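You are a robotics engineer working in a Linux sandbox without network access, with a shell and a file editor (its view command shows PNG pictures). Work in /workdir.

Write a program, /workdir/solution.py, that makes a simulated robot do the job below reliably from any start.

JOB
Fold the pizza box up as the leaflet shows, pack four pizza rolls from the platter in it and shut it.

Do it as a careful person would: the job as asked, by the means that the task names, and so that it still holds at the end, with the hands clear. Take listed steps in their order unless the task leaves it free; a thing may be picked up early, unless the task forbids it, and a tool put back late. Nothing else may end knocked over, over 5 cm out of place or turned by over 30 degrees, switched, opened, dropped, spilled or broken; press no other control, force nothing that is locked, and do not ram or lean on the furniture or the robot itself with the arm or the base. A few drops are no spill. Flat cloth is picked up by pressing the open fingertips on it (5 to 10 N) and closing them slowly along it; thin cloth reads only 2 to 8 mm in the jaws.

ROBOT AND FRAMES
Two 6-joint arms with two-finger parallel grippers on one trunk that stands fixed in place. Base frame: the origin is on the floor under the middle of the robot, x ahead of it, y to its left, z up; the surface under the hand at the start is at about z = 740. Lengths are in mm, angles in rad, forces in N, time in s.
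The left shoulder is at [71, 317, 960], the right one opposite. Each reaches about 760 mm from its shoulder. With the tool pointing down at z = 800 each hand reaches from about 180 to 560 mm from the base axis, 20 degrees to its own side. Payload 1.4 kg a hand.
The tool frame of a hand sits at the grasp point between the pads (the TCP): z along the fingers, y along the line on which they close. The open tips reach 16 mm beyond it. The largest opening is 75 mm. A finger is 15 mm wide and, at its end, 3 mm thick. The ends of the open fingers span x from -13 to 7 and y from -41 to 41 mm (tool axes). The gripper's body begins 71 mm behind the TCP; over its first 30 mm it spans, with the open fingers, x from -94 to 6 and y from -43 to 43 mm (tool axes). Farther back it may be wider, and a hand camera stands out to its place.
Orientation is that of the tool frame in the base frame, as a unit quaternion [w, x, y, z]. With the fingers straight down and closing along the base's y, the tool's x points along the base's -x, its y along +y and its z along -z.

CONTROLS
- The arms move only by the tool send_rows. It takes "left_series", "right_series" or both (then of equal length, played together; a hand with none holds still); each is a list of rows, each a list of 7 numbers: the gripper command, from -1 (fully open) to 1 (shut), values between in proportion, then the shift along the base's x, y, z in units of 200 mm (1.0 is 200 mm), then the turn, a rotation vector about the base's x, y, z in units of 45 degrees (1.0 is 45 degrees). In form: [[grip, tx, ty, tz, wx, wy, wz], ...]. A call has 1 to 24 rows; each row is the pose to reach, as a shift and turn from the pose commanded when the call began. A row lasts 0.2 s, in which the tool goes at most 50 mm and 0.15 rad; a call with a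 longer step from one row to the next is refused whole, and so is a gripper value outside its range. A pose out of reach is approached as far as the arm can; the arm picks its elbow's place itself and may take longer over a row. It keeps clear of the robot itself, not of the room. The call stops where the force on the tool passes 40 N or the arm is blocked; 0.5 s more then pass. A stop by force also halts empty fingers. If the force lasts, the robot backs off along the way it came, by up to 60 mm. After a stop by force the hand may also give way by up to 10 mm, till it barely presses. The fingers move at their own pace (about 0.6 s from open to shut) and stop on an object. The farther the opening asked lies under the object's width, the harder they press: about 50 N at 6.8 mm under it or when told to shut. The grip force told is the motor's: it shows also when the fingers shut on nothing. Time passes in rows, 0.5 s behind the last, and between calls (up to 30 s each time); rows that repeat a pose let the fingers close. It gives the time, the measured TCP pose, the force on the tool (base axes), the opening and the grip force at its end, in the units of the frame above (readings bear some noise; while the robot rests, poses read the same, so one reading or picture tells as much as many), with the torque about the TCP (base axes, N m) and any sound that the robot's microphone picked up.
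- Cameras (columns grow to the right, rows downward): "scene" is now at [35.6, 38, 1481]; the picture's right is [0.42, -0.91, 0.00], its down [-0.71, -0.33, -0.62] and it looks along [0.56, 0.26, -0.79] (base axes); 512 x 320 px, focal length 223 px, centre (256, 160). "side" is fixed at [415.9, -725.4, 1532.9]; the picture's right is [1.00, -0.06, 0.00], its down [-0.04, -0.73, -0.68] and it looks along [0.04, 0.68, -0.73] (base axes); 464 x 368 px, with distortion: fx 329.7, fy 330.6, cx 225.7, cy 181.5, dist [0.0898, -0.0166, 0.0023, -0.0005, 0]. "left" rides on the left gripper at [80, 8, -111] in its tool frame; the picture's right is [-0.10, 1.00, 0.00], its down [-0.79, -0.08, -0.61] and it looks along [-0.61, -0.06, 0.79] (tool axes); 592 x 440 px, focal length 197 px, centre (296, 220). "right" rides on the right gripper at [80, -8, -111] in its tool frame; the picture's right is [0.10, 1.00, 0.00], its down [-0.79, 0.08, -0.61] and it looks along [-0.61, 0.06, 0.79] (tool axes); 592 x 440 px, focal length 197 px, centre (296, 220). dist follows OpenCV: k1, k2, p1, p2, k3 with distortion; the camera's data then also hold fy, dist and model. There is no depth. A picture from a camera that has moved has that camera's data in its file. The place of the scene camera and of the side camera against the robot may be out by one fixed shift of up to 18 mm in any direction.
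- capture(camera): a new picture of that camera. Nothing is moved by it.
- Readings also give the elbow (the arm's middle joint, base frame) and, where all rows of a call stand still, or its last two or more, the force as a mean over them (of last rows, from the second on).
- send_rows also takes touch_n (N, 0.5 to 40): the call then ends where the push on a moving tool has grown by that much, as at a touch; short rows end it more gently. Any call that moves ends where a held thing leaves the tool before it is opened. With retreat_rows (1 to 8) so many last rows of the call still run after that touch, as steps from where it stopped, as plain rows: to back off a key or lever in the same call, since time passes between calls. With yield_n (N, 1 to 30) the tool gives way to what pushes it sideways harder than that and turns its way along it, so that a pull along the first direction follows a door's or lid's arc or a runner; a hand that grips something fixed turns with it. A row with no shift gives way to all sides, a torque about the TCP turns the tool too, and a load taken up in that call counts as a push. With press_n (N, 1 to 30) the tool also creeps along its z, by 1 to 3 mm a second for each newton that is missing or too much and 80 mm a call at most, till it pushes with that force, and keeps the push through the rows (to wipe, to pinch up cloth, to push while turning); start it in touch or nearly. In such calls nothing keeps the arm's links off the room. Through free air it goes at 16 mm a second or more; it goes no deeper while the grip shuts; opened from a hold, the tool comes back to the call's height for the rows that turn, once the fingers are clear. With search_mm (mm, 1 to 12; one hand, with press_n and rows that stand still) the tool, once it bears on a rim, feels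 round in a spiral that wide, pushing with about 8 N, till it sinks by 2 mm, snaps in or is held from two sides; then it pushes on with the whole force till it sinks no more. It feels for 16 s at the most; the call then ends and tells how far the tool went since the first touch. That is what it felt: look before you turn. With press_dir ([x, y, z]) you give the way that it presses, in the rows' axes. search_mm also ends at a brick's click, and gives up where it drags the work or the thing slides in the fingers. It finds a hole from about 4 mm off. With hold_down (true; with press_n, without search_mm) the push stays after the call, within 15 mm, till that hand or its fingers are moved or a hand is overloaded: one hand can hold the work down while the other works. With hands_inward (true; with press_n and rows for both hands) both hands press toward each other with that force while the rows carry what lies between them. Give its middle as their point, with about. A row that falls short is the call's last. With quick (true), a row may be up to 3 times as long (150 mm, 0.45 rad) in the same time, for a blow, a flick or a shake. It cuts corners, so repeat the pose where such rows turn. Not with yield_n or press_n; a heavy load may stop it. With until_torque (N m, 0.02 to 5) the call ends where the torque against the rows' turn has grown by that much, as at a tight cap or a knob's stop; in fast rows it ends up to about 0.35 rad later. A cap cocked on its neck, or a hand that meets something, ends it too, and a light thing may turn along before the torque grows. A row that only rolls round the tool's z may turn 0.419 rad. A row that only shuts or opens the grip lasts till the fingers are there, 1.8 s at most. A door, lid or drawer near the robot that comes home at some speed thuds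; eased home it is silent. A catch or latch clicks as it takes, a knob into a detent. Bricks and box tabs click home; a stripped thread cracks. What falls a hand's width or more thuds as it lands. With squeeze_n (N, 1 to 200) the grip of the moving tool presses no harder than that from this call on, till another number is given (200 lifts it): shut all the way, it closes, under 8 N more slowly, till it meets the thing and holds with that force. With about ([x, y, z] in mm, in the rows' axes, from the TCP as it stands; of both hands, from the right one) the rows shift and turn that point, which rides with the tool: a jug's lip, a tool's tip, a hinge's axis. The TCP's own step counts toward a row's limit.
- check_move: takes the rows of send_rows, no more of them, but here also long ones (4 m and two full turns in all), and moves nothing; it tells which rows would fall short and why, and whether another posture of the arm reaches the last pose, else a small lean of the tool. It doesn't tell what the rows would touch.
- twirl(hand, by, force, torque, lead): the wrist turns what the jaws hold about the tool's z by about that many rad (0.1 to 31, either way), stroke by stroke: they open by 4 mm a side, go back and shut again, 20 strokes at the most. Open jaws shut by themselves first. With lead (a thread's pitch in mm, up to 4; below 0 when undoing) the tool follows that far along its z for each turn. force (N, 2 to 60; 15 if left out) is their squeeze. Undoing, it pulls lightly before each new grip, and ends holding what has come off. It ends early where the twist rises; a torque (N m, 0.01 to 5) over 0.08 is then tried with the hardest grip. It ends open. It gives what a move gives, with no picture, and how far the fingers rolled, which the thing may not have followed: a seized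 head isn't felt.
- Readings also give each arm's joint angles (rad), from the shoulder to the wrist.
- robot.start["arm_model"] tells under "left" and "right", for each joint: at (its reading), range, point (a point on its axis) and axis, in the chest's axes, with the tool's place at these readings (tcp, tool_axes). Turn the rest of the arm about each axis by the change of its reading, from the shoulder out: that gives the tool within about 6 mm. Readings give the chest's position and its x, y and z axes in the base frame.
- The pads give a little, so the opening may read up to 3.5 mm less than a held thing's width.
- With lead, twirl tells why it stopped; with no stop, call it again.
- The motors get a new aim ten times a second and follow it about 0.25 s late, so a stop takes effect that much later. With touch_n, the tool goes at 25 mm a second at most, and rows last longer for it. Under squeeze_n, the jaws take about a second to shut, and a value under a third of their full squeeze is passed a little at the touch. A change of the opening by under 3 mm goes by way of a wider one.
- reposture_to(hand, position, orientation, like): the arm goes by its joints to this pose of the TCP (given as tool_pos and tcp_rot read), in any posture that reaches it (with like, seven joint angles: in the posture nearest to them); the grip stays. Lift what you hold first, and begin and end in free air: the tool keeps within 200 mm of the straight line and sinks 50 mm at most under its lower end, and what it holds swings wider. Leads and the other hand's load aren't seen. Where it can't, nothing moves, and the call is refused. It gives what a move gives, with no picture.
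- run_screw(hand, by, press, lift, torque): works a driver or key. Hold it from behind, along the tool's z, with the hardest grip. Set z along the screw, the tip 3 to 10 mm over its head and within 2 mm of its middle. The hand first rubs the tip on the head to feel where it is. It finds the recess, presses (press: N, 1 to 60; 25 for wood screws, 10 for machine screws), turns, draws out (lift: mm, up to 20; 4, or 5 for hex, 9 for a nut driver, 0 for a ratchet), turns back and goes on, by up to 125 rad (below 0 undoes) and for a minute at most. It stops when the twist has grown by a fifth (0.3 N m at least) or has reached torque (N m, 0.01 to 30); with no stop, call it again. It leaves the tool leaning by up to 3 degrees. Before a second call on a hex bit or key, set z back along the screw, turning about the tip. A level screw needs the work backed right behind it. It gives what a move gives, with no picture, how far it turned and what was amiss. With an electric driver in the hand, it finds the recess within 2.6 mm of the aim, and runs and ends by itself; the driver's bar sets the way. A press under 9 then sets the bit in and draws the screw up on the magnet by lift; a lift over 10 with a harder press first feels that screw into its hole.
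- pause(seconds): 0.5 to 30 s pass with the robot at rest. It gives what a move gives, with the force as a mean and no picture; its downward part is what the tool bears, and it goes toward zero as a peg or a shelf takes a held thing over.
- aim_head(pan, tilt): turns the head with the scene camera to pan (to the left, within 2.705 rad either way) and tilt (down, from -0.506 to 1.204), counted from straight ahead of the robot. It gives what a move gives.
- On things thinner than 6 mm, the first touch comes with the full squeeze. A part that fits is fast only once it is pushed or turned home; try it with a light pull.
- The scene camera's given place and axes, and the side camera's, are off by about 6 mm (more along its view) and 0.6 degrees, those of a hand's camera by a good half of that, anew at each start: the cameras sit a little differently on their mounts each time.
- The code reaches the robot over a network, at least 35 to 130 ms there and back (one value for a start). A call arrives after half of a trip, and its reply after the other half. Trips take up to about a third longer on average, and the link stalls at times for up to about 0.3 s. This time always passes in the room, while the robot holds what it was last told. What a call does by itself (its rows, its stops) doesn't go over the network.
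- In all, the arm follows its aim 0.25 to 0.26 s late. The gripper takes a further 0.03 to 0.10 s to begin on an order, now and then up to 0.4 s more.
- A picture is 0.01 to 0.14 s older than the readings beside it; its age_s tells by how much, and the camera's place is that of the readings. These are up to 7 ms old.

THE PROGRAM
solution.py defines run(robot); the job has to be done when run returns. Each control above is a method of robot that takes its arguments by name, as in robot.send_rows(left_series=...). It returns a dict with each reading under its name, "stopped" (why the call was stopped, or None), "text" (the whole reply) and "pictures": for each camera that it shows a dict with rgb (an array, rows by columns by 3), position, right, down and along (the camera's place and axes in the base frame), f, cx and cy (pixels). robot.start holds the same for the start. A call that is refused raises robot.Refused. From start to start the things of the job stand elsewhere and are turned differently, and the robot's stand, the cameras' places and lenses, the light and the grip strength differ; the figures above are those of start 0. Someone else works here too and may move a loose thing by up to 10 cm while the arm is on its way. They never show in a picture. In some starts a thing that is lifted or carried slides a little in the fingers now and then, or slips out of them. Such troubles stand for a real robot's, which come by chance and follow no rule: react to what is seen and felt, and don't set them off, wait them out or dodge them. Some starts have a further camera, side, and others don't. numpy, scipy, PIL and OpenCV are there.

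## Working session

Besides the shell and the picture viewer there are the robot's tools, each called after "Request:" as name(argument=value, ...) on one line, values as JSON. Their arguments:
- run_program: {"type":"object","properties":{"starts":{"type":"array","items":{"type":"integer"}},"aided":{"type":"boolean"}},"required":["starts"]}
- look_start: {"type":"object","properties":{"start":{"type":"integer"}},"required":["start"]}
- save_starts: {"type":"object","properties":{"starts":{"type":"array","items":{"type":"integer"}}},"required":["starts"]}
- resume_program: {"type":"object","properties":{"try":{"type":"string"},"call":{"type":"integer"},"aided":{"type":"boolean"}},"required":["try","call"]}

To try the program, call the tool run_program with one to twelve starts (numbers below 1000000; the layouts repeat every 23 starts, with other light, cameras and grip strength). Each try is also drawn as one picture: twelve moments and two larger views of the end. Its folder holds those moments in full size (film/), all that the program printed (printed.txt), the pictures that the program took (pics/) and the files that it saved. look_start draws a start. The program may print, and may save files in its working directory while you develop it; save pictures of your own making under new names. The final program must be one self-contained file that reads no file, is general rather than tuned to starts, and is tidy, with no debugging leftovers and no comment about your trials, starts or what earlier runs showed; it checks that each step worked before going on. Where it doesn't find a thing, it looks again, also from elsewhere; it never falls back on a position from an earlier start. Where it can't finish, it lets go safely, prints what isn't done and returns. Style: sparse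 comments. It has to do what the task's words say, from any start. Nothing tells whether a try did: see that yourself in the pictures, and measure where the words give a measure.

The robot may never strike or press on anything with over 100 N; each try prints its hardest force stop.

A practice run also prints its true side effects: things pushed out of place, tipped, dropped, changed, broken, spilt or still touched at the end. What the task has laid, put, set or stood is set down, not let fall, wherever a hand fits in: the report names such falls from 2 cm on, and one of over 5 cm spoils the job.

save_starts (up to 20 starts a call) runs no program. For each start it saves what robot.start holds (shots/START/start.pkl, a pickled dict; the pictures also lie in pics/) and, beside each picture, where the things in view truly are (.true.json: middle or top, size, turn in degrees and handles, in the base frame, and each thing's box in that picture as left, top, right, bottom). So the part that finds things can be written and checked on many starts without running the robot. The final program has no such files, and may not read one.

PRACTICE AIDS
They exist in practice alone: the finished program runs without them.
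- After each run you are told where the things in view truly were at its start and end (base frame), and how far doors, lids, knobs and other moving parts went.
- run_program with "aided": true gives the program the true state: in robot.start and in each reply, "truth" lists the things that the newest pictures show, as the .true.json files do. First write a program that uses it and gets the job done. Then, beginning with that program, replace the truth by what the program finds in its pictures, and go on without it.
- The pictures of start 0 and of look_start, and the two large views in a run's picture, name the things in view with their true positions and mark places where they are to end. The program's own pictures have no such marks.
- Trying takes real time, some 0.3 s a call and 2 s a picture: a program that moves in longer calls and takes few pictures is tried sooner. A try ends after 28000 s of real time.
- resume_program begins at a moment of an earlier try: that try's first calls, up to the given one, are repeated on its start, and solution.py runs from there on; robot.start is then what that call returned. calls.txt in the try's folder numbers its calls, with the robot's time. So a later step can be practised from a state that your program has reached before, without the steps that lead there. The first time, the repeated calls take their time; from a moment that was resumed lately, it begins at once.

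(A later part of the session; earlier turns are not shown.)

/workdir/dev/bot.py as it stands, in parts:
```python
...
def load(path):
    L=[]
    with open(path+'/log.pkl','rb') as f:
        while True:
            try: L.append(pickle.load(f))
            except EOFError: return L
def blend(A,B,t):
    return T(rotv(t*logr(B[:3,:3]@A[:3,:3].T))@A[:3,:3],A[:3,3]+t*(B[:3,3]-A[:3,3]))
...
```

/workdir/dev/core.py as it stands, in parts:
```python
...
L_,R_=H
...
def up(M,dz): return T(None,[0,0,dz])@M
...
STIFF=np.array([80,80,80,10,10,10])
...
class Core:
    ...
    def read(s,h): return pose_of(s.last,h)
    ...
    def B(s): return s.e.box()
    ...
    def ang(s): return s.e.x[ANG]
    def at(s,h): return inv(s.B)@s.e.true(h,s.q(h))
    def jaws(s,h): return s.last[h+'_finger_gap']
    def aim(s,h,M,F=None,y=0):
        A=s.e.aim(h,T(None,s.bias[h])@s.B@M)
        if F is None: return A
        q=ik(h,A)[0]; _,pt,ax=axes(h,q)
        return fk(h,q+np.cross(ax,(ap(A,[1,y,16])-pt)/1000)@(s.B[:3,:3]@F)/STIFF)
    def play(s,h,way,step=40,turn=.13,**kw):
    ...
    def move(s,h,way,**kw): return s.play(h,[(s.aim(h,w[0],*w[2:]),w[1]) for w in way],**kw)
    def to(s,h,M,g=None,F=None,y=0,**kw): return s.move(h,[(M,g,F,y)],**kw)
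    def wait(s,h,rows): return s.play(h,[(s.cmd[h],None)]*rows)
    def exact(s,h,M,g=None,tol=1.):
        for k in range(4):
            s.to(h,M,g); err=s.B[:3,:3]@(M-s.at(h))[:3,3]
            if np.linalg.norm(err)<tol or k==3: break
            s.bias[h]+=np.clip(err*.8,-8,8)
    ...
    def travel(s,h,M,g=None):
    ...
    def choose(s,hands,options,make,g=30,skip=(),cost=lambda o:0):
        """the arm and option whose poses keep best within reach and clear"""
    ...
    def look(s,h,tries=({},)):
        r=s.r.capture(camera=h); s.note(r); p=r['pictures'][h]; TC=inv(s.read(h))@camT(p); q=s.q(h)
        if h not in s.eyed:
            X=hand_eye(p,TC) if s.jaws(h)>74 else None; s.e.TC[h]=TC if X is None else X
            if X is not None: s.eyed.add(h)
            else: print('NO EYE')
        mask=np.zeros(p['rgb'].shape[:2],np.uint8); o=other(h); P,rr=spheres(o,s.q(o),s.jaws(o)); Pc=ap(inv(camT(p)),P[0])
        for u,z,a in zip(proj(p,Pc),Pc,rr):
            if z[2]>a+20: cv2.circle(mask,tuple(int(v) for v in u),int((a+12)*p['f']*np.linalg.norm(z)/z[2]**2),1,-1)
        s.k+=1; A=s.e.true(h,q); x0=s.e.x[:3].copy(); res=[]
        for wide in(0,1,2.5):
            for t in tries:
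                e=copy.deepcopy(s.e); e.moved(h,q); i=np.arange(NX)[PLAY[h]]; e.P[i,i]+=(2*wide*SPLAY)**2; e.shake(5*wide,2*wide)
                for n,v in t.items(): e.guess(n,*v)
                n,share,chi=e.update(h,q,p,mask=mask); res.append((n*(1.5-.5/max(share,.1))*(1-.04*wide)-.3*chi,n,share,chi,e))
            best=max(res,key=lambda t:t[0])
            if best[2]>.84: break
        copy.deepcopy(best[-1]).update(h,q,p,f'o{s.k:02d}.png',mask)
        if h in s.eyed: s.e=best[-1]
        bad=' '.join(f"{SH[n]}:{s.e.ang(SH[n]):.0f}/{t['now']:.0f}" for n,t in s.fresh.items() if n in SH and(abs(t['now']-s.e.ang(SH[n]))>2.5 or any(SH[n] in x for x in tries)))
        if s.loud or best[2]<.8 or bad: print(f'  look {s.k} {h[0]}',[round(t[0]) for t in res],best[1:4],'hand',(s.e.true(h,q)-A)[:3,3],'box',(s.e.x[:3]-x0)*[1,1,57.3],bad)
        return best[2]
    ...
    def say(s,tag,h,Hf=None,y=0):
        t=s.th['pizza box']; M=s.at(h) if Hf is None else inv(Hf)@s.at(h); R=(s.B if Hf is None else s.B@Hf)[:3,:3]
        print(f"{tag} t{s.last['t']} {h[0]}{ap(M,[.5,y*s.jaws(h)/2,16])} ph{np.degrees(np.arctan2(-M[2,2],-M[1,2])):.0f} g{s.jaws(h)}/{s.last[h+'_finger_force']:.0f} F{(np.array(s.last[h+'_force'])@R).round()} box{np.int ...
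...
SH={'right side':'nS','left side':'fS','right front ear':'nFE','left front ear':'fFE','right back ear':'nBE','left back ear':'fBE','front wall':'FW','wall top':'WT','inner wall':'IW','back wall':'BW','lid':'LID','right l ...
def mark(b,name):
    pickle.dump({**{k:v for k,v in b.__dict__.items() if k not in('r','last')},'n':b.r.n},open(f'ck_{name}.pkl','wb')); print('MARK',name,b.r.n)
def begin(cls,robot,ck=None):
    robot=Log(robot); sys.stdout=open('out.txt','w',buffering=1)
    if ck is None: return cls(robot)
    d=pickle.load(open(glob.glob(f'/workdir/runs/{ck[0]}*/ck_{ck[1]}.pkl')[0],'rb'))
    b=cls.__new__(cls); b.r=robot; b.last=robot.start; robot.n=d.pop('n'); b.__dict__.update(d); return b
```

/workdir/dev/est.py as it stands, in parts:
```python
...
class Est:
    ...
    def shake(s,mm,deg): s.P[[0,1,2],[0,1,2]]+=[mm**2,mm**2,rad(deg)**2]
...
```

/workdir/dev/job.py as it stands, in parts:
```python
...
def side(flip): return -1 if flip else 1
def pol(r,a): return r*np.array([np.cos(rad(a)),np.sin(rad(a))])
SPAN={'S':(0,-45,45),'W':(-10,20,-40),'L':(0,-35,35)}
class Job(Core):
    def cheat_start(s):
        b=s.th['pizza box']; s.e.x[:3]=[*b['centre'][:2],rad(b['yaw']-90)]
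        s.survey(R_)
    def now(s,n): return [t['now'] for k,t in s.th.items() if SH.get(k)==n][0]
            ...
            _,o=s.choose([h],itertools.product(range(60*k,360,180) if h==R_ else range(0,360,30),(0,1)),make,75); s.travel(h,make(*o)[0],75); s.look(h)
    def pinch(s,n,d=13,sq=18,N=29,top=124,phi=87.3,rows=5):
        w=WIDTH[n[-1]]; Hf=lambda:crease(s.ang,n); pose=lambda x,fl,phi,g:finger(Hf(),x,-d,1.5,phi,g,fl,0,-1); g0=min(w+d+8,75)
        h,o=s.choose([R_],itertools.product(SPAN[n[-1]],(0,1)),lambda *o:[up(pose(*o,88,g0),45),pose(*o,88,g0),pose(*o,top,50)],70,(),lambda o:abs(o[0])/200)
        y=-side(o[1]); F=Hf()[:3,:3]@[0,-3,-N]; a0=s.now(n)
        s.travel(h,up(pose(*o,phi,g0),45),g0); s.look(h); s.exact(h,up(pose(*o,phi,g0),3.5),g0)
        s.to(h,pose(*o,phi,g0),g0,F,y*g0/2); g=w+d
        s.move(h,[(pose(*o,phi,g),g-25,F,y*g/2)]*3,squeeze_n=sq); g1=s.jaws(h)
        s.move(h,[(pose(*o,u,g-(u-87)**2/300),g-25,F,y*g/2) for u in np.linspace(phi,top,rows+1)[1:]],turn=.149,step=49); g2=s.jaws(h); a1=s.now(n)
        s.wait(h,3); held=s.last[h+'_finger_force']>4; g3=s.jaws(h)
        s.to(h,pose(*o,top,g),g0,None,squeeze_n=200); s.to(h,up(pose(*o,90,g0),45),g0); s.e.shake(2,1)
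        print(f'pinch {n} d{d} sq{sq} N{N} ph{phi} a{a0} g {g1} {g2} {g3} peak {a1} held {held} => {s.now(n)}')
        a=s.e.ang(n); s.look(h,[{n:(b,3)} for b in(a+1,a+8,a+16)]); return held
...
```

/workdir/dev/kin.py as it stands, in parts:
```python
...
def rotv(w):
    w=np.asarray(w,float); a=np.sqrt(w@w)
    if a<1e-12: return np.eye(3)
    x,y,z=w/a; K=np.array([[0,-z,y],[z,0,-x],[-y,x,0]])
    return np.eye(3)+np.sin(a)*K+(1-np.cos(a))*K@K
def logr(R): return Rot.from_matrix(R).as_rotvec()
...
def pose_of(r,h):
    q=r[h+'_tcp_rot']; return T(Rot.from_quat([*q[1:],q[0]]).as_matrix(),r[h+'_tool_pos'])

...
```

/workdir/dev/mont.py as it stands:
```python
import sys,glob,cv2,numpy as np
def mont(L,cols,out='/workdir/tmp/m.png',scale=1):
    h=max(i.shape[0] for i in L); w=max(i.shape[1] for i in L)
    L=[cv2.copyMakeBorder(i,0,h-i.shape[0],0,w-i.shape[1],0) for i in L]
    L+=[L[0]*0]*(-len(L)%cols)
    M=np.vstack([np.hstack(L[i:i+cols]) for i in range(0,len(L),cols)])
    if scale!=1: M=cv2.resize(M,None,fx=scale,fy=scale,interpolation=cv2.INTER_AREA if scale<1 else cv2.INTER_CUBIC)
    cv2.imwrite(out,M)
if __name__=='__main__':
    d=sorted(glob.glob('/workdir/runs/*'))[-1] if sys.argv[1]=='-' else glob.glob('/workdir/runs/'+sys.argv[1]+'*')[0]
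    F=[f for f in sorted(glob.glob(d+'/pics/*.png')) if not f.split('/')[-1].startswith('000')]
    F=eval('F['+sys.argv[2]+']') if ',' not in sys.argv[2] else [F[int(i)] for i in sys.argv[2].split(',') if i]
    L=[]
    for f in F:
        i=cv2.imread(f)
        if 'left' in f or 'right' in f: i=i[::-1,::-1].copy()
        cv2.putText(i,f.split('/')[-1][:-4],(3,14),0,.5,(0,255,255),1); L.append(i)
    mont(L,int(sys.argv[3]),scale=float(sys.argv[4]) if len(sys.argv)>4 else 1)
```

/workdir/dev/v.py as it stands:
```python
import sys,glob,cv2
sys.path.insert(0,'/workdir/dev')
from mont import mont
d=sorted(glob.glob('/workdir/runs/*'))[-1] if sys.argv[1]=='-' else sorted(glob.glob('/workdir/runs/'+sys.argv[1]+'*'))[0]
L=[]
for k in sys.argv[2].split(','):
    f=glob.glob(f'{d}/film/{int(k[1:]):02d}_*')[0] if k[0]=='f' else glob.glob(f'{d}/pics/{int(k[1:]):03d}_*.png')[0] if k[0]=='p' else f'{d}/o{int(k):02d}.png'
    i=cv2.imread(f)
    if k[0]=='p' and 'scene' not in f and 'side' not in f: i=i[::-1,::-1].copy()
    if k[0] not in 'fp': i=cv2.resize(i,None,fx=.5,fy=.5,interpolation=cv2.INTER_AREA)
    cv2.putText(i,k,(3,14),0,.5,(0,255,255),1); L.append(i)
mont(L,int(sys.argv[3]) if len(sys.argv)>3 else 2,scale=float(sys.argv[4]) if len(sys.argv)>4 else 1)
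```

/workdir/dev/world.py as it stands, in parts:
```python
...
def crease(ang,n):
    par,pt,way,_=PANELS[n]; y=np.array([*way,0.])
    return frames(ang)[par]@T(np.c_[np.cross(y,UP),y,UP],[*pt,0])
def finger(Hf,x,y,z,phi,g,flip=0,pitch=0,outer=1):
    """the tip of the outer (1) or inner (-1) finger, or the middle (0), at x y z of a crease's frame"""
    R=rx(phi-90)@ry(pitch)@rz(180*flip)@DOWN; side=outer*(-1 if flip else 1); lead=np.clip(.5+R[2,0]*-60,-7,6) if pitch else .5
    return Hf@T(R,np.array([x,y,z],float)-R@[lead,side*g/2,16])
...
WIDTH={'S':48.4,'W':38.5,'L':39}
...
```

```bash
cd /workdir; dev/o
```

```text
pinch nS d13 sq18 N29 ph87.3 a0.0 g 56.9 50.1 44.4 peak 43.3 held True => 17.3
  look 6 r [172, 188, 200] (207, 0.95, 4.2) hand [ 0.  -0.1  0.4] box [ 3.3 -0.9 -0.3] nS:18/17
MARK nS0 21
crimp nS (0, 0, 75) l 15 g 26
shut t34.5 r[ 0.4  9.8 19.3] ph68 g7.8/52 F[-0.  6. 16.] box[ 416 -199  741],0,0 nS=42
turned t38.3 r[ -4.2 -21.3  30.4] ph123 g1.9/52 F[-2.  6.  4.] box[ 395 -201  741],2,0 nS=123
pushed t40.7 r[  1.7 -32.1   6.8] ph99 g22.9/0 F[ 0. -2.  3.] box[ 444 -206  741],-4,0 nS=74
held t44.4 r[  1.4 -32.1   6.7] ph99 g22.9/0 F[0. 0. 4.] box[ 444 -206  741],-4,0 nS=74
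  look 8 r [-39, -55, 28, 42, 40, 179, 54, 59] (198, 0.93, 13.0) hand [-2.   0.9  0.4] box [26.2 -6.6 -1.5] nS:60/59
MARK nS 34
  look 9 r [132, 127, 120] (167, 0.71, 1.9) hand [ 1.9 -1.8 -2.8] box [ 2.  -1.1 -0.4] 
   > 59.7 ['stopped in row 5 (right hand): the arm was blocked (hand on something outside); the commanded pose is now the measured one']
pinch fS d13 sq18 N29 ph87.3 a0.2 g 61.3 47.2 37.9 peak 18.1 held False => 18.1
  look 10 r [89, 102, 114, 89, 99, 108, 76, 97, 101] (132, 0.79, 2.2) hand [ 0.3 -0.2  0.2] box [-2.6  0.3  0.6] fS:18/18
   > 69.0 ['stopped in row 2 (right hand): the force on the tool passed its limit at 40 N (the readings are from after the stop); the commanded pose is now the me']
   > 76.6 ['stopped in row 5 (right hand): the arm was blocked (hand on something outside); the commanded pose is now the measured one']
pinch fS d13 sq18 N29 ph87.3 a18.1 g 56.1 40.4 36.1 peak 28.1 held False => 28.1
  look 12 r [54, 73, 80, 78, 83, 89, 74, 78, 84] (116, 0.73, 4.5) hand [ 1.7 -0.1  2.1] box [-9.6 -2.9  0.5] fS:32/28
  look 13 r [108, 106, 100] (126, 0.78, 0.6) hand [-0.3  0.3 -0.7] box [-0.4  0.3 -0.1] fS:31/28
   > 88.9 ['stopped in row 1 (right hand): the arm was blocked (hand on something outside); the commanded pose is now the measured one']
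   > 91.1 ['stopped in row 7 (right hand): the force on the tool passed its limit at 44 N (the readings are from after the stop); the commanded pose is now the me']
pinch fS d13 sq18 N29 ph87.3 a28.1 g 57.8 38.7 38.5 peak 27.8 held False => 22.8
  look 14 r [71, 37, 8, 71, 52, 19, 71, 48, 30] (96, 0.68, 6.5) hand [0.5 0.2 0.3] box [ 0.6 -3.3  1.3] fS:28/23
  choose -0.19 right (0, 1) 0.11 -3
  look 15 r [96, 90, 87] (112, 0.78, 2.1) hand [ 0.3 -0.2  0.4] box [-0.6 -1.5  0.1] fS:28/23
   > 103.7 ['stopped in row 3 (right hand): the arm was blocked (hand on something outside); the commanded pose is now the measured one']
   > 107.4 ['stopped in row 5 (right hand): the arm was blocked (hand on something outside); the commanded pose is now the measured one']
pinch fS d13 sq18 N29 ph87.3 a22.8 g 40.4 36.8 37.5 peak 56.6 held False => 30.6
  look 16 r [75, 75, 57, 75, 77, 58, 69, 71, 54] (101, 0.71, 1.3) hand [-1.2  0.   0.2] box [ 2.7 -2.8 -0.9] fS:34/31
  choose -0.29 right (-45, 1) -0.01 0
  look 17 r [75, 74, 69] (101, 0.66, 0.5) hand [-0.1 -0.6 -0.8] box [ 0.  -0.4 -0. ] fS:33/31
   > 120.0 ['stopped in row 3 (right hand): the arm was blocked (hand on something outside); the commanded pose is now the measured one']
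   > 123.7 ['stopped in row 5 (right hand): the arm was blocked (hand on something outside); the commanded pose is now the measured one']
pinch fS d13 sq18 N29 ph87.3 a30.6 g 39.4 37.2 37.0 peak 66.4 held True => 33.3
  look 18 r [63, 57, 29, 61, 53, 35, 56, 51, 27] (91, 0.62, 0.1) hand [-0.2  0.1 -0.3] box [ 0.2  0.4 -0.2] fS:34/33
MARK fS0 98
  choose -0.34 right (0, 0, 84) -0.01 0
  look 19 r [118, 114, 107] (144, 0.74, 1.4) hand [-2.4  0.7  0.5] box [-0.4 -1.3 -0.3] 
crimp fS (0, 0, 84) l 22 g 29
shut t144.9 r[ 0.5 26.6  7. ] ph89 g0.0/39 F[-0. -1.  2.] box[ 396 -220  753],1,7 fS=12
turned t148.7 r[  5.7 -21.5  14.8] ph128 g0.0/38 F[-0.  1.  2.] box[ 392 -221  742],1,0 fS=24
LOST
pushed t151.8 r[  8.7 -17.3   8.9] ph106 g29.5/0 F[-0. -1. 10.] box[ 387 -221  741],2,0 fS=24
held t155.4 r[  8.6 -17.2   9. ] ph106 g29.5/0 F[ 0.  0. 10.] box[ 387 -221  741],2,0 fS=24
  look 20 r [156, 113, 146, 134, 144, 118, 135, 128, 149, 113, 134, 124] (191, 0.75, 12.0) hand [1.7 0.5 1. ] box [-19.3  -4.6   1.3] fS:43/24
MARK fS 112
```

```bash
cd /workdir; ls runs/035_start12/film; python3 dev/v.py 035 f3,f4,f5,f7,9,12 3 0.8
```

```text
00_0s.png
01_14s.png
02_29s.png
03_41s.png
04_52s.png
05_63s.png
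06_80s.png
07_91s.png
08_104s.png
09_116s.png
10_142s.png
11_159s.png
```

View /workdir/tmp/m.png

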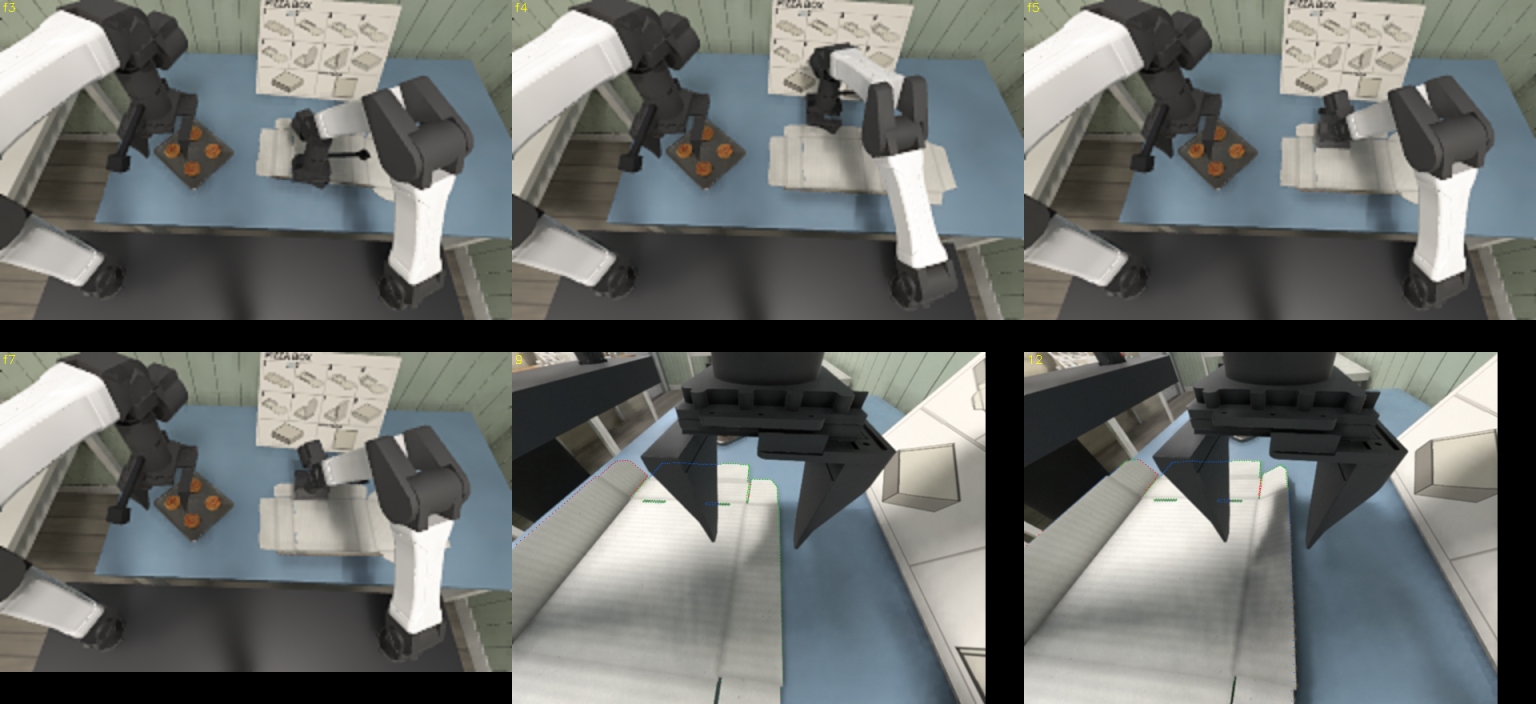

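```bash
cd /workdir; cat > tmp/blk.py <<'E'
import sys; sys.path.insert(0,'/workdir/dev')
from job import *
for run in('034_start12','035_start12'):
    L=load('/workdir/runs/'+run); cmd=pose_of(L[0][2],'right') if run<'035' else pickle.load(open('/workdir/runs/034_start12/ck_seen.pkl','rb'))['cmd']['right']
    for name,kw,r in L[1:]:
        if name!='send_rows': continue
        a=np.array(kw['right_series']); M=[T(rotv(x[4:]*np.pi/4)@cmd[:3,:3],cmd[:3,3]+x[1:4]*200) for x in a]; A=pose_of(r,'right')
        d=M[-1][:3,3]-A[:3,3]
        if r['stopped'] or (np.linalg.norm(d)>55 and len(a)>3): print(run[:3],r['t'],len(a),'off',d,'rot',round(np.linalg.norm(logr(M[-1][:3,:3]@A[:3,:3].T)),2),'at',A[:3,3],'F',r['right_force'],'m',round(iks('right',M)[1],2),str(r['stopped'])[:32])
        cmd=A if r['stopped'] else M[-1]
E
python3 tmp/blk.py
```

```text
034 23.9 8 off [-61.  -10.8 -43.9] rot 0.24 at [ 474.9 -195.8  759.4] F [0.5, 0.2, 13.7] m 0.96 None
034 37.9 8 off [-82.2 -14.4 -59.5] rot 0.31 at [ 471.7 -198.1  756.7] F [0.8, 0.5, 21.0] m 0.97 None
034 53.4 8 off [-72.1  20.1 -48.6] rot 0.28 at [ 475.7 -420.7  756.8] F [0.7, 1.4, 15.0] m 0.41 None
034 67.0 8 off [-95.3  29.9 -61.7] rot 0.37 at [ 472.3 -419.2  754.9] F [0.6, 0.4, 20.2] m 0.42 None
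034 80.2 8 off [-124.9   39.8  -70.3] rot 0.47 at [ 471.4 -418.8  749.5] F [-1.0, 0.4, 27.4] m 0.43 None
034 125.4 8 off [ 39.3 -18.1 -53.6] rot 0.21 at [ 312.  -449.   763.3] F [-3.4, -0.3, 25.6] m 0.85 None
034 153.8 8 off [-30.8  44.2 -58.9] rot 0.21 at [ 409.5 -525.6  764.3] F [-0.2, -3.3, 22.2] m 0.98 None
034 192.3 8 off [ 52.1  25.4 -47.6] rot 0.27 at [ 282.6 -204.   768.6] F [-6.4, -1.7, 26.5] m 0.91 None
035 22.7 5 off [ 79.2  30.1 -71.2] rot 0.4 at [ 289.4 -200.6  773.9] F [-8.1, -1.1, 28.8] m 0.72 None
035 59.7 5 off [-163.5  -25.9  -98.8] rot 0.64 at [ 513.2 -212.8  766.1] F [-5.1, -1.8, 1.9] m 0.63 stopped in row 5 (right hand): t
035 69.0 2 off [ 7.9 -0.8 -0.6] rot 0.04 at [ 518.9 -206.9  761.6] F [1.9, 1.1, 0.3] m 0.17 stopped in row 2 (right hand): t
035 76.6 5 off [-163.8  -28.4  -94.6] rot 0.63 at [ 509.2 -209.8  764.4] F [-1.2, -0.9, 1.9] m 0.69 stopped in row 5 (right hand): t
035 88.9 3 off [ -15.3    9.3 -104.7] rot 0.11 at [ 501.  -211.6  764.1] F [-11.3, -3.9, 2.0] m 0.23 stopped in row 1 (right hand): t
035 91.1 7 off [-143.6  -23.6 -102.2] rot 0.46 at [ 495.4 -214.1  765.2] F [-5.5, -1.7, 4.7] m 0.26 stopped in row 7 (right hand): t
035 103.7 3 off [ -12.     8.2 -107. ] rot 0.1 at [ 502.6 -212.8  765.3] F [-0.5, 1.1, 1.4] m 0.2 stopped in row 3 (right hand): t
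035 105.5 5 off [-30.    7.2 -89.4] rot 0.12 at [ 513.2 -212.3  749.2] F [-5.2, 0.3, 31.8] m 0.2 None
035 107.4 5 off [-156.8  -27.  -104. ] rot 0.56 at [ 504.7 -214.2  767.3] F [-4.7, -2.2, 3.8] m 0.62 stopped in row 5 (right hand): t
035 120.0 3 off [ -10.6    9.5 -109.7] rot 0.09 at [ 505.  -175.   765.1] F [-1.4, 0.3, 3.8] m 0.05 stopped in row 3 (right hand): t
035 121.7 5 off [-27.2   8.3 -93.4] rot 0.11 at [ 514.1 -174.4  750.3] F [-3.4, -0.6, 30.3] m 0.04 None
035 123.7 5 off [-148.1  -30.  -103.3] rot 0.56 at [ 506.  -178.2  764.7] F [-0.6, -0.8, 3.4] m 0.46 stopped in row 5 (right hand): t
```

```bash
cd /workdir; python3 - <<'E'
s=open('dev/core.py').read()
s=s.replace("        return fk(h,q+np.cross(ax,(ap(A,[1,y,16])-pt)/1000)@(s.B[:3,:3]@F)/STIFF)",
"""        dq=np.cross(ax,(ap(A,[1,y,16])-pt)/1000)@(s.B[:3,:3]@F)/STIFF; X=fk(h,q+dq)
        over=max(1,np.linalg.norm(X[:3,3]-A[:3,3])/135,abs(X[2,3]-A[2,3])/92,np.linalg.norm(logr(X[:3,:3]@A[:3,:3].T))/.43)
        return fk(h,q+dq/over)""")
open('dev/core.py','w').write(s)
s=open('dev/job.py').read()
s=s[:s.index("    def pinch(")]+'''    def pinch(s,n,N=29,top=122,phi=87.3):
        w=WIDTH[n[-1]]; a0=s.e.ang(n); flat=a0<10; d=13 if flat else 20; sq=18 if flat else 12; N=N if flat else 22
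        Hf=lambda:crease(s.ang,n); pose=lambda x,fl,phi,g:finger(Hf(),x,-d,1.5,phi,g,fl,0,-1); g=w*np.cos(rad(a0))+d; g0=min(g+8,75)
        h,o=s.choose([R_],itertools.product(SPAN[n[-1]],(0,1)),lambda *o:[up(pose(*o,88,g0),45),pose(*o,88,g0),pose(*o,top,50)],70,(),lambda o:abs(o[0])/200)
        y=-side(o[1]); F=lambda N:Hf()[:3,:3]@[0,-3,-N]; a0=s.now(n)
        s.travel(h,up(pose(*o,phi,g0),45),g0); s.look(h); s.exact(h,up(pose(*o,phi,g0),3.5),g0)
        s.to(h,pose(*o,phi,g0),g0,F(N),y*g0/2)
        s.move(h,[(pose(*o,phi,g),g-25,F(N),y*g/2)]*3,squeeze_n=sq); g1=s.jaws(h)
        s.move(h,[(pose(*o,u,g-(u-87)**2/200),g-25,F(N),y*g/2) for u in np.linspace(phi,top,6)[1:]],turn=.149,step=49); g2=s.jaws(h); a1=s.now(n)
        s.wait(h,3); held=s.last[h+'_finger_force']>4; g3=s.jaws(h); a2=s.now(n)
        s.to(h,pose(*o,top,g),g0,None,squeeze_n=200); s.to(h,up(pose(*o,90,g0),45),g0); s.e.shake(3,1)
        print(f'pinch {n} a{a0} g {g1} {g2} {g3} peak {a1} {a2} held {held} => {s.now(n)}')
        a=s.e.ang(n); s.look(h,[{n:(b,3)} for b in(a+1,a+9,a+17)]); return held
    def crimp(s,n,leans=(55,65,75,84),hold=15):
        w=WIDTH[n[-1]]; Hf=lambda:crease(s.ang,n)
        def depth(a0,phi): return min((w*np.sin(rad(a0))-.5)/np.sin(rad(phi)),w*.45)
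        def pose(x,fl,a,phi,l,g): return finger(Hf(),x,*(pol(w,a)-pol(l,phi)+pol(1.5,phi-90)),phi,g,fl)
        def make(x,fl,phi,turn):
            a0=s.e.ang(n); phi=max(phi,a0); l=depth(a0,phi); return [up(pose(x,fl,a0,phi,l,20),45)]+[pose(x,fl,a,max(a,phi),l,20) for a in(a0,90,turn)]
        h,o=s.choose([R_],itertools.product(SPAN[n[-1]],(0,1),leans,(120,127,134,141,147)),make,20,NAMES,lambda o:abs(o[0])/200+(max(o[2],s.e.ang(n))-45)/150-o[3]/60)
        s.travel(h,make(*o)[0],30); s.look(h); a0=s.e.ang(n); phi=max(o[2],a0); turn=o[3]; l=depth(a0,phi); P=lambda a,ph,g:pose(*o[:2],a,ph,l,g)
        g=min(l*np.tan(rad(phi-a0))+3,w*.8); out=T(None,Hf()[:3,:3]@[0,*pol(3,phi-90)]); print('crimp',n,o,'l',round(l),'g',round(g)); y=side(o[1]); s.show=[n]
        s.exact(h,out@P(a0,phi,g+7),g+7)
        s.move(h,[(P(a0,phi,g),0)]*2); s.say('shut',h,Hf(),y)
        s.move(h,[(P(t,max(t,phi),3),0) for t in np.linspace(a0,turn,12)[1:]]); s.wait(h,hold); s.say('held',h,Hf(),y)
        rest=max(turn*.57,phi-10); X=P(rest,max(rest,phi),3)
        s.move(h,[(P(t,max(t,phi),3),0) for t in np.linspace(turn,rest,6)[1:]]); s.to(h,X,25); s.to(h,up(X,45))
        s.e.shake(8,3); s.look(h,[{n:(a,6)} for a in(a0+5,turn*.57-15,turn*.57)])
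    def squeeze(s,n,peak,top=122,N=22):
        w=WIDTH[n[-1]]; Hf=lambda:crease(s.ang,n); edge=w*np.cos(rad(s.e.ang(n)))+1.5; d=min(68-edge,40); g=d+edge; t=top-90
        pose=lambda x,fl,phi,g:finger(Hf(),x,-d,1.5,phi,g,fl,0,-1); end=(1.5+d*np.sin(rad(peak))+1.5*np.cos(rad(peak)))/np.sin(rad(peak-t))
        h,o=s.choose([R_],itertools.product(SPAN[n[-1]],(0,1)),lambda *o:[up(pose(*o,95,75),60),pose(*o,95,75),pose(*o,top,50)],70,NAMES,lambda o:abs(o[0])/200)
        y=-side(o[1]); F=Hf()[:3,:3]@[0,0,-N]; s.show=[n]; print('squeeze',n,o,'d',round(d),'end',round(end,1))
        s.travel(h,up(pose(*o,95,75),60),75); s.look(h); s.exact(h,up(pose(*o,95,75),3.5),75,2); s.to(h,pose(*o,95,75),75,F,y*37)
        s.move(h,[(pose(*o,u,k),k,F,y*k/2) for u,k in zip(np.linspace(95,top,6),np.linspace(70,g-5,6))]); s.say('rolled',h,Hf(),y)
        ks=np.linspace(g-9,end-1.5,int((g-end-8)/4)); s.move(h,[(pose(*o,top,k),k,F,y*k/2) for k in ks]); s.say('shut',h,Hf(),y); s.wait(h,15); s.say('held',h,Hf(),y)
        s.move(h,[(pose(*o,top,k),k,F,y*k/2) for k in np.linspace(end+5,g-5,5)]+[(pose(*o,100,70),70)]); s.to(h,up(pose(*o,95,70),60))
        s.e.shake(4,2); s.look(h,[{n:(a,6)} for a in(65,80,95)])
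    def shift(s,goal,n='nS',x=-45):
        w=WIDTH['S']; pose=lambda fl,p,lean:finger(crease(s.ang,n),x,*pol(w-24,s.e.ang(n)),s.e.ang(n)+lean,0,fl,p,0)
        def way():
            D=inv(s.B)@goal; return [blend(np.eye(4),D,t) for t in np.linspace(0,1,int(max(np.linalg.norm(D[:3,3])/15,abs(logr(D[:3,:3])[2])/.06))+2)]
        W=way(); make=lambda *o:[up(pose(*o),45)]+[X@pose(*o) for X in(W[0],W[len(W)//2],W[-1])]
        h,o=s.choose([R_],itertools.product((0,1),(0,-20,20),(0,10)),make,30,NAMES,lambda o:abs(o[1])/100+o[2]/50)
        s.travel(h,up(pose(*o),45),30); s.look(h); M=pose(*o); s.exact(h,M,30,1.5); s.move(h,[(M,0)]*2); A=s.at(h)
        s.move(h,[(X@M,0) for X in way()[1:]]); s.show=[n]; s.say('shifted',h); C=s.at(h)@inv(A); N=s.B@C
        s.to(h,C@M,30); s.to(h,up(C@M,45)); s.e.x[:3]=[*N[:2,3],np.arctan2(N[1,0],N[0,0])]; s.e.shake(6,4); s.look(h,[{n:(s.e.ang(n),4)}])
'''
open('dev/job.py','w').write(s)
E
cat > dev/exp.py <<'E'
from job import *
def run(robot):
    s=begin(Job,robot,('035','nS0'))
    s.crimp('nS',hold=3); mark(s,'nS1'); s.squeeze('nS',155); mark(s,'nS')
    s.shift(T(rz(90),[385,-195,740])); mark(s,'placed')
    for k in range(5):
        s.pinch('fS')
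        if s.e.ang('fS')>24: break
    mark(s,'fS0'); s.crimp('fS'); mark(s,'fS')
E
```

```text
(no output)
```

Request:
resume_program(try="035_start12", call=21, aided=true)

```text
start 12: the program ran to its end; ended at 165 s after 108 calls; force stops 2, the hardest at 40 N; side effects: none; picture: runs/036_start12/film.png
truly, at the start (base frame, mm): pizza box middle [390.0, -195.0, 741.0], turned -178.0 degrees; pizza roll middle [379.0, 193.0, 754.0], turned -41.0 degrees; pizza box inside top [390.0, -197.0, 743.0], turned -178.0 degrees; pizza roll middle [506.0, 207.0, 754.0], turned -161.0 degrees; pizza roll middle [441.0, 264.0, 754.0], turned 119.0 degrees; pizza roll middle [444.0, 136.0, 754.0], turned 39.0 degrees; pizza box right front ear middle [270.0, -76.0, 741.0], turned to -0.0 degrees (shut 90.0, open 0.0); pizza box wall top middle [385.0, -47.0, 741.0], turned to -0.0 degrees (shut 90.0, open 0.0); pizza box front wall middle [386.0, -74.0, 741.0], turned to -0.0 degrees (shut 90.0, open 0.0); pizza box inner wall middle [384.0, -20.0, 741.0], turned to 0.0 degrees (shut 90.0, open 0.0); pizza box right side middle [274.0, -199.0, 741.0], turned to 0.0 degrees (shut 90.0, open 0.0); platter middle [443.0, 200.0, 745.0], turned -41.0 degrees; pizza box left front ear middle [501.0, -69.0, 741.0], turned to -0.0 degrees (shut 90.0, open 0.0); pizza box right back ear middle [278.0, -319.0, 741.0], turned to 0.0 degrees (shut 90.0, open 0.0); pizza box left side middle [505.0, -192.0, 741.0], turned to 0.0 degrees (shut 90.0, open 0.0); pizza box back wall middle [394.0, -316.0, 741.0], turned to -0.0 degrees (shut 90.0, open 0.0)
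truly, at the end (base frame, mm): pizza box middle [399.0, -193.0, 742.0], turned 180.0 degrees; pizza roll middle [379.0, 193.0, 754.0], turned -41.0 degrees; pizza box inside top [399.0, -194.0, 743.0], turned 180.0 degrees; pizza roll middle [506.0, 207.0, 754.0], turned -161.0 degrees; pizza roll middle [441.0, 264.0, 754.0], turned 119.0 degrees; pizza roll middle [444.0, 136.0, 754.0], turned 39.0 degrees; pizza box left side middle [494.0, -193.0, 765.0], turned to 81.9 degrees (shut 90.0, open 0.0); pizza box left back ear middle [496.0, -313.0, 765.0], turned to -5.3 degrees (shut 90.0, open 0.0); pizza box left front ear middle [496.0, -71.0, 765.0], turned to -5.1 degrees (shut 90.0, open 0.0); pizza box back wall middle [399.0, -314.0, 742.0], turned to -0.0 degrees (shut 90.0, open 0.0); pizza box front wall middle [399.0, -72.0, 742.0], turned to 0.1 degrees (shut 90.0, open 0.0); pizza box wall top middle [399.0, -45.0, 742.0], turned to -0.1 degrees (shut 90.0, open 0.0); pizza box right side middle [301.0, -193.0, 765.0], turned to 75.9 degrees (shut 90.0, open 0.0); pizza box inner wall middle [399.0, -18.0, 742.0], turned to -0.0 degrees (shut 90.0, open 0.0); pizza box right back ear middle [301.0, -313.0, 765.0], turned to -1.1 degrees (shut 90.0, open 0.0); pizza box right front ear middle [301.0, -70.0, 765.0], turned to -1.0 degrees (shut 90.0, open 0.0)
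truly, parts that move: pizza box right front ear turns from 90 (shut) to 0 (open) degrees: -0 at the start, -2.8 to -0 on the way, -1 at the end; pizza box wall top turns from 90 (shut) to 0 (open) degrees: -0 at the start, -0.1 to -0 on the way, -0.1 at the end; pizza box front wall turns from 90 (shut) to 0 (open) degrees: -0 at the start, -0 to 0.6 on the way, 0.1 at the end; pizza box inner wall turns from 90 (shut) to 0 (open) degrees: 0 at the start, 0 to 0 on the way, -0 at the end; pizza box right side turns from 90 (shut) to 0 (open) degrees: 0 at the start, 0 to 135.8 on the way, 75.9 at the end; pizza box left front ear turns from 90 (shut) to 0 (open) degrees: -0 at the start, -18.4 to 0.2 on the way, -5.1 at the end; pizza box right back ear turns from 90 (shut) to 0 (open) degrees: 0 at the start, -2.8 to 0.1 on the way, -1.1 at the end; pizza box left side turns from 90 (shut) to 0 (open) degrees: 0 at the start, 0 to 144.6 on the way, 81.9 at the end
```

```bash
cd /workdir; dev/o
```

```text
crimp nS (0, 0, 75, 120) l 15 g 26
shut t34.5 r[ 1.2 11.2 19.2] ph68 g7.9/52 F[-2.  6. 16.] box[ 414 -197  741],0,0 nS=42
held t39.5 r[ -2.  -22.3  32.7] ph118 g1.9/52 F[1. 0. 2.] box[ 399 -198  741],2,0 nS=118
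  look 8 r [136, 220, 223] (238, 0.89, 0.5) hand [0.3 0.2 0. ] box [ 1.  -4.4 -0.5] nS:66/62
MARK nS1 34
squeeze nS (0, 0) d 40 end 20.3
  look 9 r [167, 159, 149] (191, 0.8, 0.8) hand [0.1 0.4 0.4] box [-0.  -0.5 -0.1] nS:66/62
rolled t52.0 r[  3.1 -41.7   1.1] ph121 g55.9/0 F[-1.  1. 22.] box[ 395 -201  741],1,0 nS=91
shut t54.4 r[  3.2 -34.4   0.8] ph123 g19.6/5 F[ 2. -4. 21.] box[ 394 -201  741],1,0 nS=136
held t58.0 r[  3.1 -34.2   0.7] ph123 g19.5/4 F[ 2. -0. 21.] box[ 394 -201  741],1,0 nS=136
  look 10 r [179, 175, 175, 172, 172, 171, 162, 159, 45] (199, 0.84, 4.4) hand [-0.5 -0.3 -0.3] box [-0.8  0.1  0.1] nS:77/77
MARK nS 45
shifted t68.1 r[-34.9 103.7  26.1] ph76 g2.1/52 F[-2.  1.  1.] box[ 388 -194  741],0,0 nS=76
  look 12 r [243, 230, 215] (271, 0.83, 0.2) hand [0.2 0.  0. ] box [-0.2 -1.3 -0.1] nS:75/76
MARK placed 53
   > 78.9 ['stopped in row 2 (right hand): the force on the tool passed its limit at 40 N (the readings are from after the stop); the commanded pose is now the me']
pinch fS a0.2 g 64.0 38.2 35.2 peak 0.1 0.1 held False => 0.1
  look 14 r [155, 153, 119] (170, 0.85, 1.6) hand [-0.5 -0.1 -0.2] box [ 3.5  0.5 -0.1] fS:-0/0
pinch fS a0.1 g 60.3 40.0 35.1 peak 0.1 0.1 held False => 0.1
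  look 16 r [170, 163, 128] (184, 0.87, 0.3) hand [0.  0.1 0.3] box [ 1.1 -0.6 -0.2] fS:0/0
pinch fS a0.1 g 59.4 39.1 35.1 peak 0.1 0.1 held False => 0.1
  look 18 r [172, 162, 137] (185, 0.88, 0.6) hand [0.1 0.3 0.4] box [ 1.3 -0.9 -0.3] fS:-0/0
pinch fS a0.1 g 59.5 35.1 35.2 peak 0.1 0.1 held False => 0.1
  look 20 r [170, 160, 139] (183, 0.88, 0.3) hand [-0.4  0.4  0.4] box [-0.2  0.   0.1] fS:0/0
   > 132.7 ['stopped in row 2 (right hand): the force on the tool passed its limit at 40 N (the readings are from after the stop); the commanded pose is now the me']
pinch fS a0.1 g 60.8 48.6 35.2 peak 15.0 15.0 held False => 15.0
  look 22 r [101, 118, 122, 93, 110, 111, 94, 105, 103] (144, 0.77, 0.8) hand [-0.8 -0.1 -0.5] box [ 1.9 -0.8 -0.2] fS:16/15
MARK fS0 116
  look 23 r [93, 86, 79] (110, 0.76, 0.2) hand [0.7 0.1 0.1] box [ 0.1  0.1 -0. ] 
crimp fS (0, 1, 84, 147) l 13 g 35
shut t152.7 r[ 1.7 22.9 30.8] ph83 g5.8/52 F[ 1. -1. 11.] box[ 395 -196  741],-1,0 fS=62
held t160.2 r[  0.4 -26.8  24.6] ph148 g2.2/52 F[0. 0. 5.] box[ 400 -195  743],-1,1 fS=145
  look 24 r [14, 43, 49, 18, 38, 46, 20, 36, 50] (121, 0.48, 0.4) hand [ 1.  -0.6 -1.4] box [ 6.6 -0.1  0.6] fS:84/82 fBE:-0/-5 fFE:0/-5
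MARK fS 129
```

```bash
cd /workdir; python3 - <<'E'
s=open('dev/job.py').read()
s=s.replace("def pinch(s,n,N=29,top=122,phi=87.3):","def pinch(s,n,N=26,top=122,phi=87.3,sq=18):").replace("sq=18 if flat else 12","sq=sq if flat else 12")
s=s.replace("squeeze_n=sq); g1=s.jaws(h)","squeeze_n=sq); g1=s.jaws(h); M=inv(Hf())@s.at(h); ph=np.degrees(np.arctan2(-M[2,2],-M[1,2])); f1=s.last[h+'_finger_force']; yy=ap(M,[.5,y*g1/2,16])[1]")
s=s.replace("print(f'pinch {n} a{a0} g {g1}","print(f'pinch {n} {o} N{N} phi{phi}/{ph:.1f} y{yy:.0f} f{f1:.0f} a{a0} g {g1}")
open('dev/job.py','w').write(s)
s=open('dev/core.py').read()
s=s.replace("if s.loud or best[2]<.8 or bad: print","if s.loud or best[2]<.65 or worst>4: print").replace("        if s.loud or best[2]<.65","        worst=max([abs(t['now']-s.e.ang(SH[n])) for n,t in s.fresh.items() if n in SH]+[0])\n        if s.loud or best[2]<.65")
open('dev/core.py','w').write(s)
E
cat > dev/exp.py <<'E'
from job import *
def run(robot):
    s=begin(Job,robot); s.cheat_start()
    for n in('fS','fW','FL','nW','nS'):
        for phi in(85,85.8,86.6,87.4):
            s.pinch(n,phi=phi)
            if s.now(n)>4: break
E
```

```text
(no output)
```

Request:
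run_program(starts=[12,35], aided=true)

```text
start 12: the program ran to its end; ended at 178 s after 148 calls; force stops 3, the hardest at 46 N; side effects: none; picture: runs/037_start12/film.png
truly, at the start (base frame, mm): pizza box middle [390.0, -195.0, 741.0], turned -178.0 degrees; pizza roll middle [379.0, 193.0, 754.0], turned -41.0 degrees; pizza box inside top [390.0, -197.0, 743.0], turned -178.0 degrees; pizza roll middle [506.0, 207.0, 754.0], turned -161.0 degrees; pizza roll middle [441.0, 264.0, 754.0], turned 119.0 degrees; pizza roll middle [444.0, 136.0, 754.0], turned 39.0 degrees; pizza box right front ear middle [270.0, -76.0, 741.0], turned to -0.0 degrees (shut 90.0, open 0.0); pizza box wall top middle [385.0, -47.0, 741.0], turned to -0.0 degrees (shut 90.0, open 0.0); pizza box front wall middle [386.0, -74.0, 741.0], turned to -0.0 degrees (shut 90.0, open 0.0); pizza box inner wall middle [384.0, -20.0, 741.0], turned to 0.0 degrees (shut 90.0, open 0.0); pizza box right side middle [274.0, -199.0, 741.0], turned to 0.0 degrees (shut 90.0, open 0.0); platter middle [443.0, 200.0, 745.0], turned -41.0 degrees; pizza box left front ear middle [501.0, -69.0, 741.0], turned to -0.0 degrees (shut 90.0, open 0.0); pizza box right back ear middle [278.0, -319.0, 741.0], turned to 0.0 degrees (shut 90.0, open 0.0); pizza box left side middle [505.0, -192.0, 741.0], turned to 0.0 degrees (shut 90.0, open 0.0); pizza box back wall middle [394.0, -316.0, 741.0], turned to -0.0 degrees (shut 90.0, open 0.0)
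truly, at the end (base frame, mm): pizza box middle [403.0, -199.0, 741.0], turned -176.0 degrees; pizza roll middle [379.0, 193.0, 754.0], turned -41.0 degrees; pizza box inside top [403.0, -200.0, 743.0], turned -176.0 degrees; pizza roll middle [506.0, 207.0, 754.0], turned -161.0 degrees; pizza roll middle [441.0, 264.0, 754.0], turned 119.0 degrees; pizza roll middle [444.0, 136.0, 754.0], turned 39.0 degrees; pizza box right side middle [288.0, -207.0, 742.0], turned to 0.1 degrees (shut 90.0, open 0.0); pizza box right back ear middle [297.0, -327.0, 742.0], turned to 0.3 degrees (shut 90.0, open 0.0); pizza box right front ear middle [279.0, -85.0, 742.0], turned to 0.2 degrees (shut 90.0, open 0.0); pizza box back wall middle [412.0, -319.0, 742.0], turned to 0.0 degrees (shut 90.0, open 0.0); pizza box front wall middle [394.0, -78.0, 742.0], turned to 0.1 degrees (shut 90.0, open 0.0); pizza box wall top middle [392.0, -51.0, 742.0], turned to -0.0 degrees (shut 90.0, open 0.0); pizza box inner wall middle [391.0, -24.0, 742.0], turned to -0.0 degrees (shut 90.0, open 0.0); pizza box left side middle [518.0, -190.0, 747.0], turned to 14.2 degrees (shut 90.0, open 0.0); pizza box right lid wing middle [315.0, -445.0, 747.0], turned to 16.5 degrees (shut 90.0, open 0.0); pizza box left back ear middle [526.0, -310.0, 747.0], turned to 0.1 degrees (shut 90.0, open 0.0)
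truly, parts that move: pizza box right front ear turns from 90 (shut) to 0 (open) degrees: -0 at the start, -0 to 0.2 on the way, 0.2 at the end; pizza box wall top turns from 90 (shut) to 0 (open) degrees: -0 at the start, -0 to -0 on the way, -0 at the end; pizza box front wall turns from 90 (shut) to 0 (open) degrees: -0 at the start, -0 to 0.2 on the way, 0.1 at the end; pizza box inner wall turns from 90 (shut) to 0 (open) degrees: 0 at the start, 0 to 0 on the way, -0 at the end; pizza box right side turns from 90 (shut) to 0 (open) degrees: 0 at the start, 0 to 0.5 on the way, 0.1 at the end; pizza box left front ear turns from 90 (shut) to 0 (open) degrees: -0 at the start, -0 to -0 on the way, 0 at the end; pizza box right back ear turns from 90 (shut) to 0 (open) degrees: 0 at the start, 0 to 0.3 on the way, 0.3 at the end; pizza box left side turns from 90 (shut) to 0 (open) degrees: 0 at the start, 0 to 14.2 on the way, 14.2 at the end

start 35: the program ran to its end; ended at 184 s after 149 calls; force stops 3, the hardest at 47 N; side effects: none; picture: runs/037_start35/film.png
truly, at the start (base frame, mm): pizza box middle [390.0, -195.0, 741.0], turned -178.0 degrees; pizza roll middle [379.0, 193.0, 754.0], turned -41.0 degrees; pizza box inside top [390.0, -197.0, 743.0], turned -178.0 degrees; pizza roll middle [506.0, 207.0, 754.0], turned -161.0 degrees; pizza roll middle [441.0, 264.0, 754.0], turned 119.0 degrees; pizza roll middle [444.0, 136.0, 754.0], turned 39.0 degrees; pizza box right front ear middle [270.0, -76.0, 741.0], turned to -0.0 degrees (shut 90.0, open 0.0); pizza box right side middle [274.0, -199.0, 741.0], turned to 0.0 degrees (shut 90.0, open 0.0); pizza box front wall middle [386.0, -74.0, 741.0], turned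 to -0.0 degrees (shut 90.0, open 0.0); pizza box wall top middle [385.0, -47.0, 741.0], turned to -0.0 degrees (shut 90.0, open 0.0); pizza box inner wall middle [384.0, -20.0, 741.0], turned to 0.0 degrees (shut 90.0, open 0.0); pizza box right back ear middle [278.0, -319.0, 741.0], turned to 0.0 degrees (shut 90.0, open 0.0); pizza box left front ear middle [501.0, -69.0, 741.0], turned to -0.0 degrees (shut 90.0, open 0.0); pizza box back wall middle [394.0, -316.0, 741.0], turned to -0.0 degrees (shut 90.0, open 0.0); pizza box left side middle [505.0, -192.0, 741.0], turned to 0.0 degrees (shut 90.0, open 0.0); platter middle [443.0, 200.0, 745.0], turned -41.0 degrees
truly, at the end (base frame, mm): pizza box middle [447.0, -204.0, 741.0], turned 177.0 degrees; pizza roll middle [379.0, 193.0, 754.0], turned -41.0 degrees; pizza box inside top [447.0, -206.0, 743.0], turned 177.0 degrees; pizza roll middle [506.0, 207.0, 754.0], turned -161.0 degrees; pizza roll middle [441.0, 264.0, 754.0], turned 119.0 degrees; pizza roll middle [444.0, 136.0, 754.0], turned 39.0 degrees; pizza box right side middle [332.0, -198.0, 742.0], turned to 0.1 degrees (shut 90.0, open 0.0); pizza box right back ear middle [325.0, -318.0, 742.0], turned to 0.5 degrees (shut 90.0, open 0.0); pizza box right front ear middle [339.0, -75.0, 742.0], turned to 0.3 degrees (shut 90.0, open 0.0); pizza box front wall middle [454.0, -84.0, 742.0], turned to 0.1 degrees (shut 90.0, open 0.0); pizza box back wall middle [440.0, -325.0, 741.0], turned to -0.0 degrees (shut 90.0, open 0.0); pizza box wall top middle [456.0, -56.0, 742.0], turned to 0.0 degrees (shut 90.0, open 0.0); pizza box inner wall middle [457.0, -30.0, 742.0], turned to 0.0 degrees (shut 90.0, open 0.0); pizza box left side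 middle [562.0, -211.0, 747.0], turned to 14.0 degrees (shut 90.0, open 0.0); pizza box right lid wing middle [328.0, -437.0, 747.0], turned to 16.7 degrees (shut 90.0, open 0.0); pizza box left back ear middle [555.0, -331.0, 747.0], turned to 0.1 degrees (shut 90.0, open 0.0)
truly, parts that move: pizza box right front ear turns from 90 (shut) to 0 (open) degrees: -0 at the start, -0 to 0.4 on the way, 0.3 at the end; pizza box right side turns from 90 (shut) to 0 (open) degrees: 0 at the start, 0 to 0.4 on the way, 0.1 at the end; pizza box front wall turns from 90 (shut) to 0 (open) degrees: -0 at the start, -0 to 0.2 on the way, 0.1 at the end; pizza box wall top turns from 90 (shut) to 0 (open) degrees: -0 at the start, -0 to -0 on the way, 0 at the end; pizza box inner wall turns from 90 (shut) to 0 (open) degrees: 0 at the start, 0 to 0 on the way, 0 at the end; pizza box right back ear turns from 90 (shut) to 0 (open) degrees: 0 at the start, 0 to 0.5 on the way, 0.5 at the end; pizza box left front ear turns from 90 (shut) to 0 (open) degrees: -0 at the start, -0 to -0 on the way, -0 at the end; pizza box back wall turns from 90 (shut) to 0 (open) degrees: -0 at the start, -0.2 to 0.1 on the way, -0 at the end
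```

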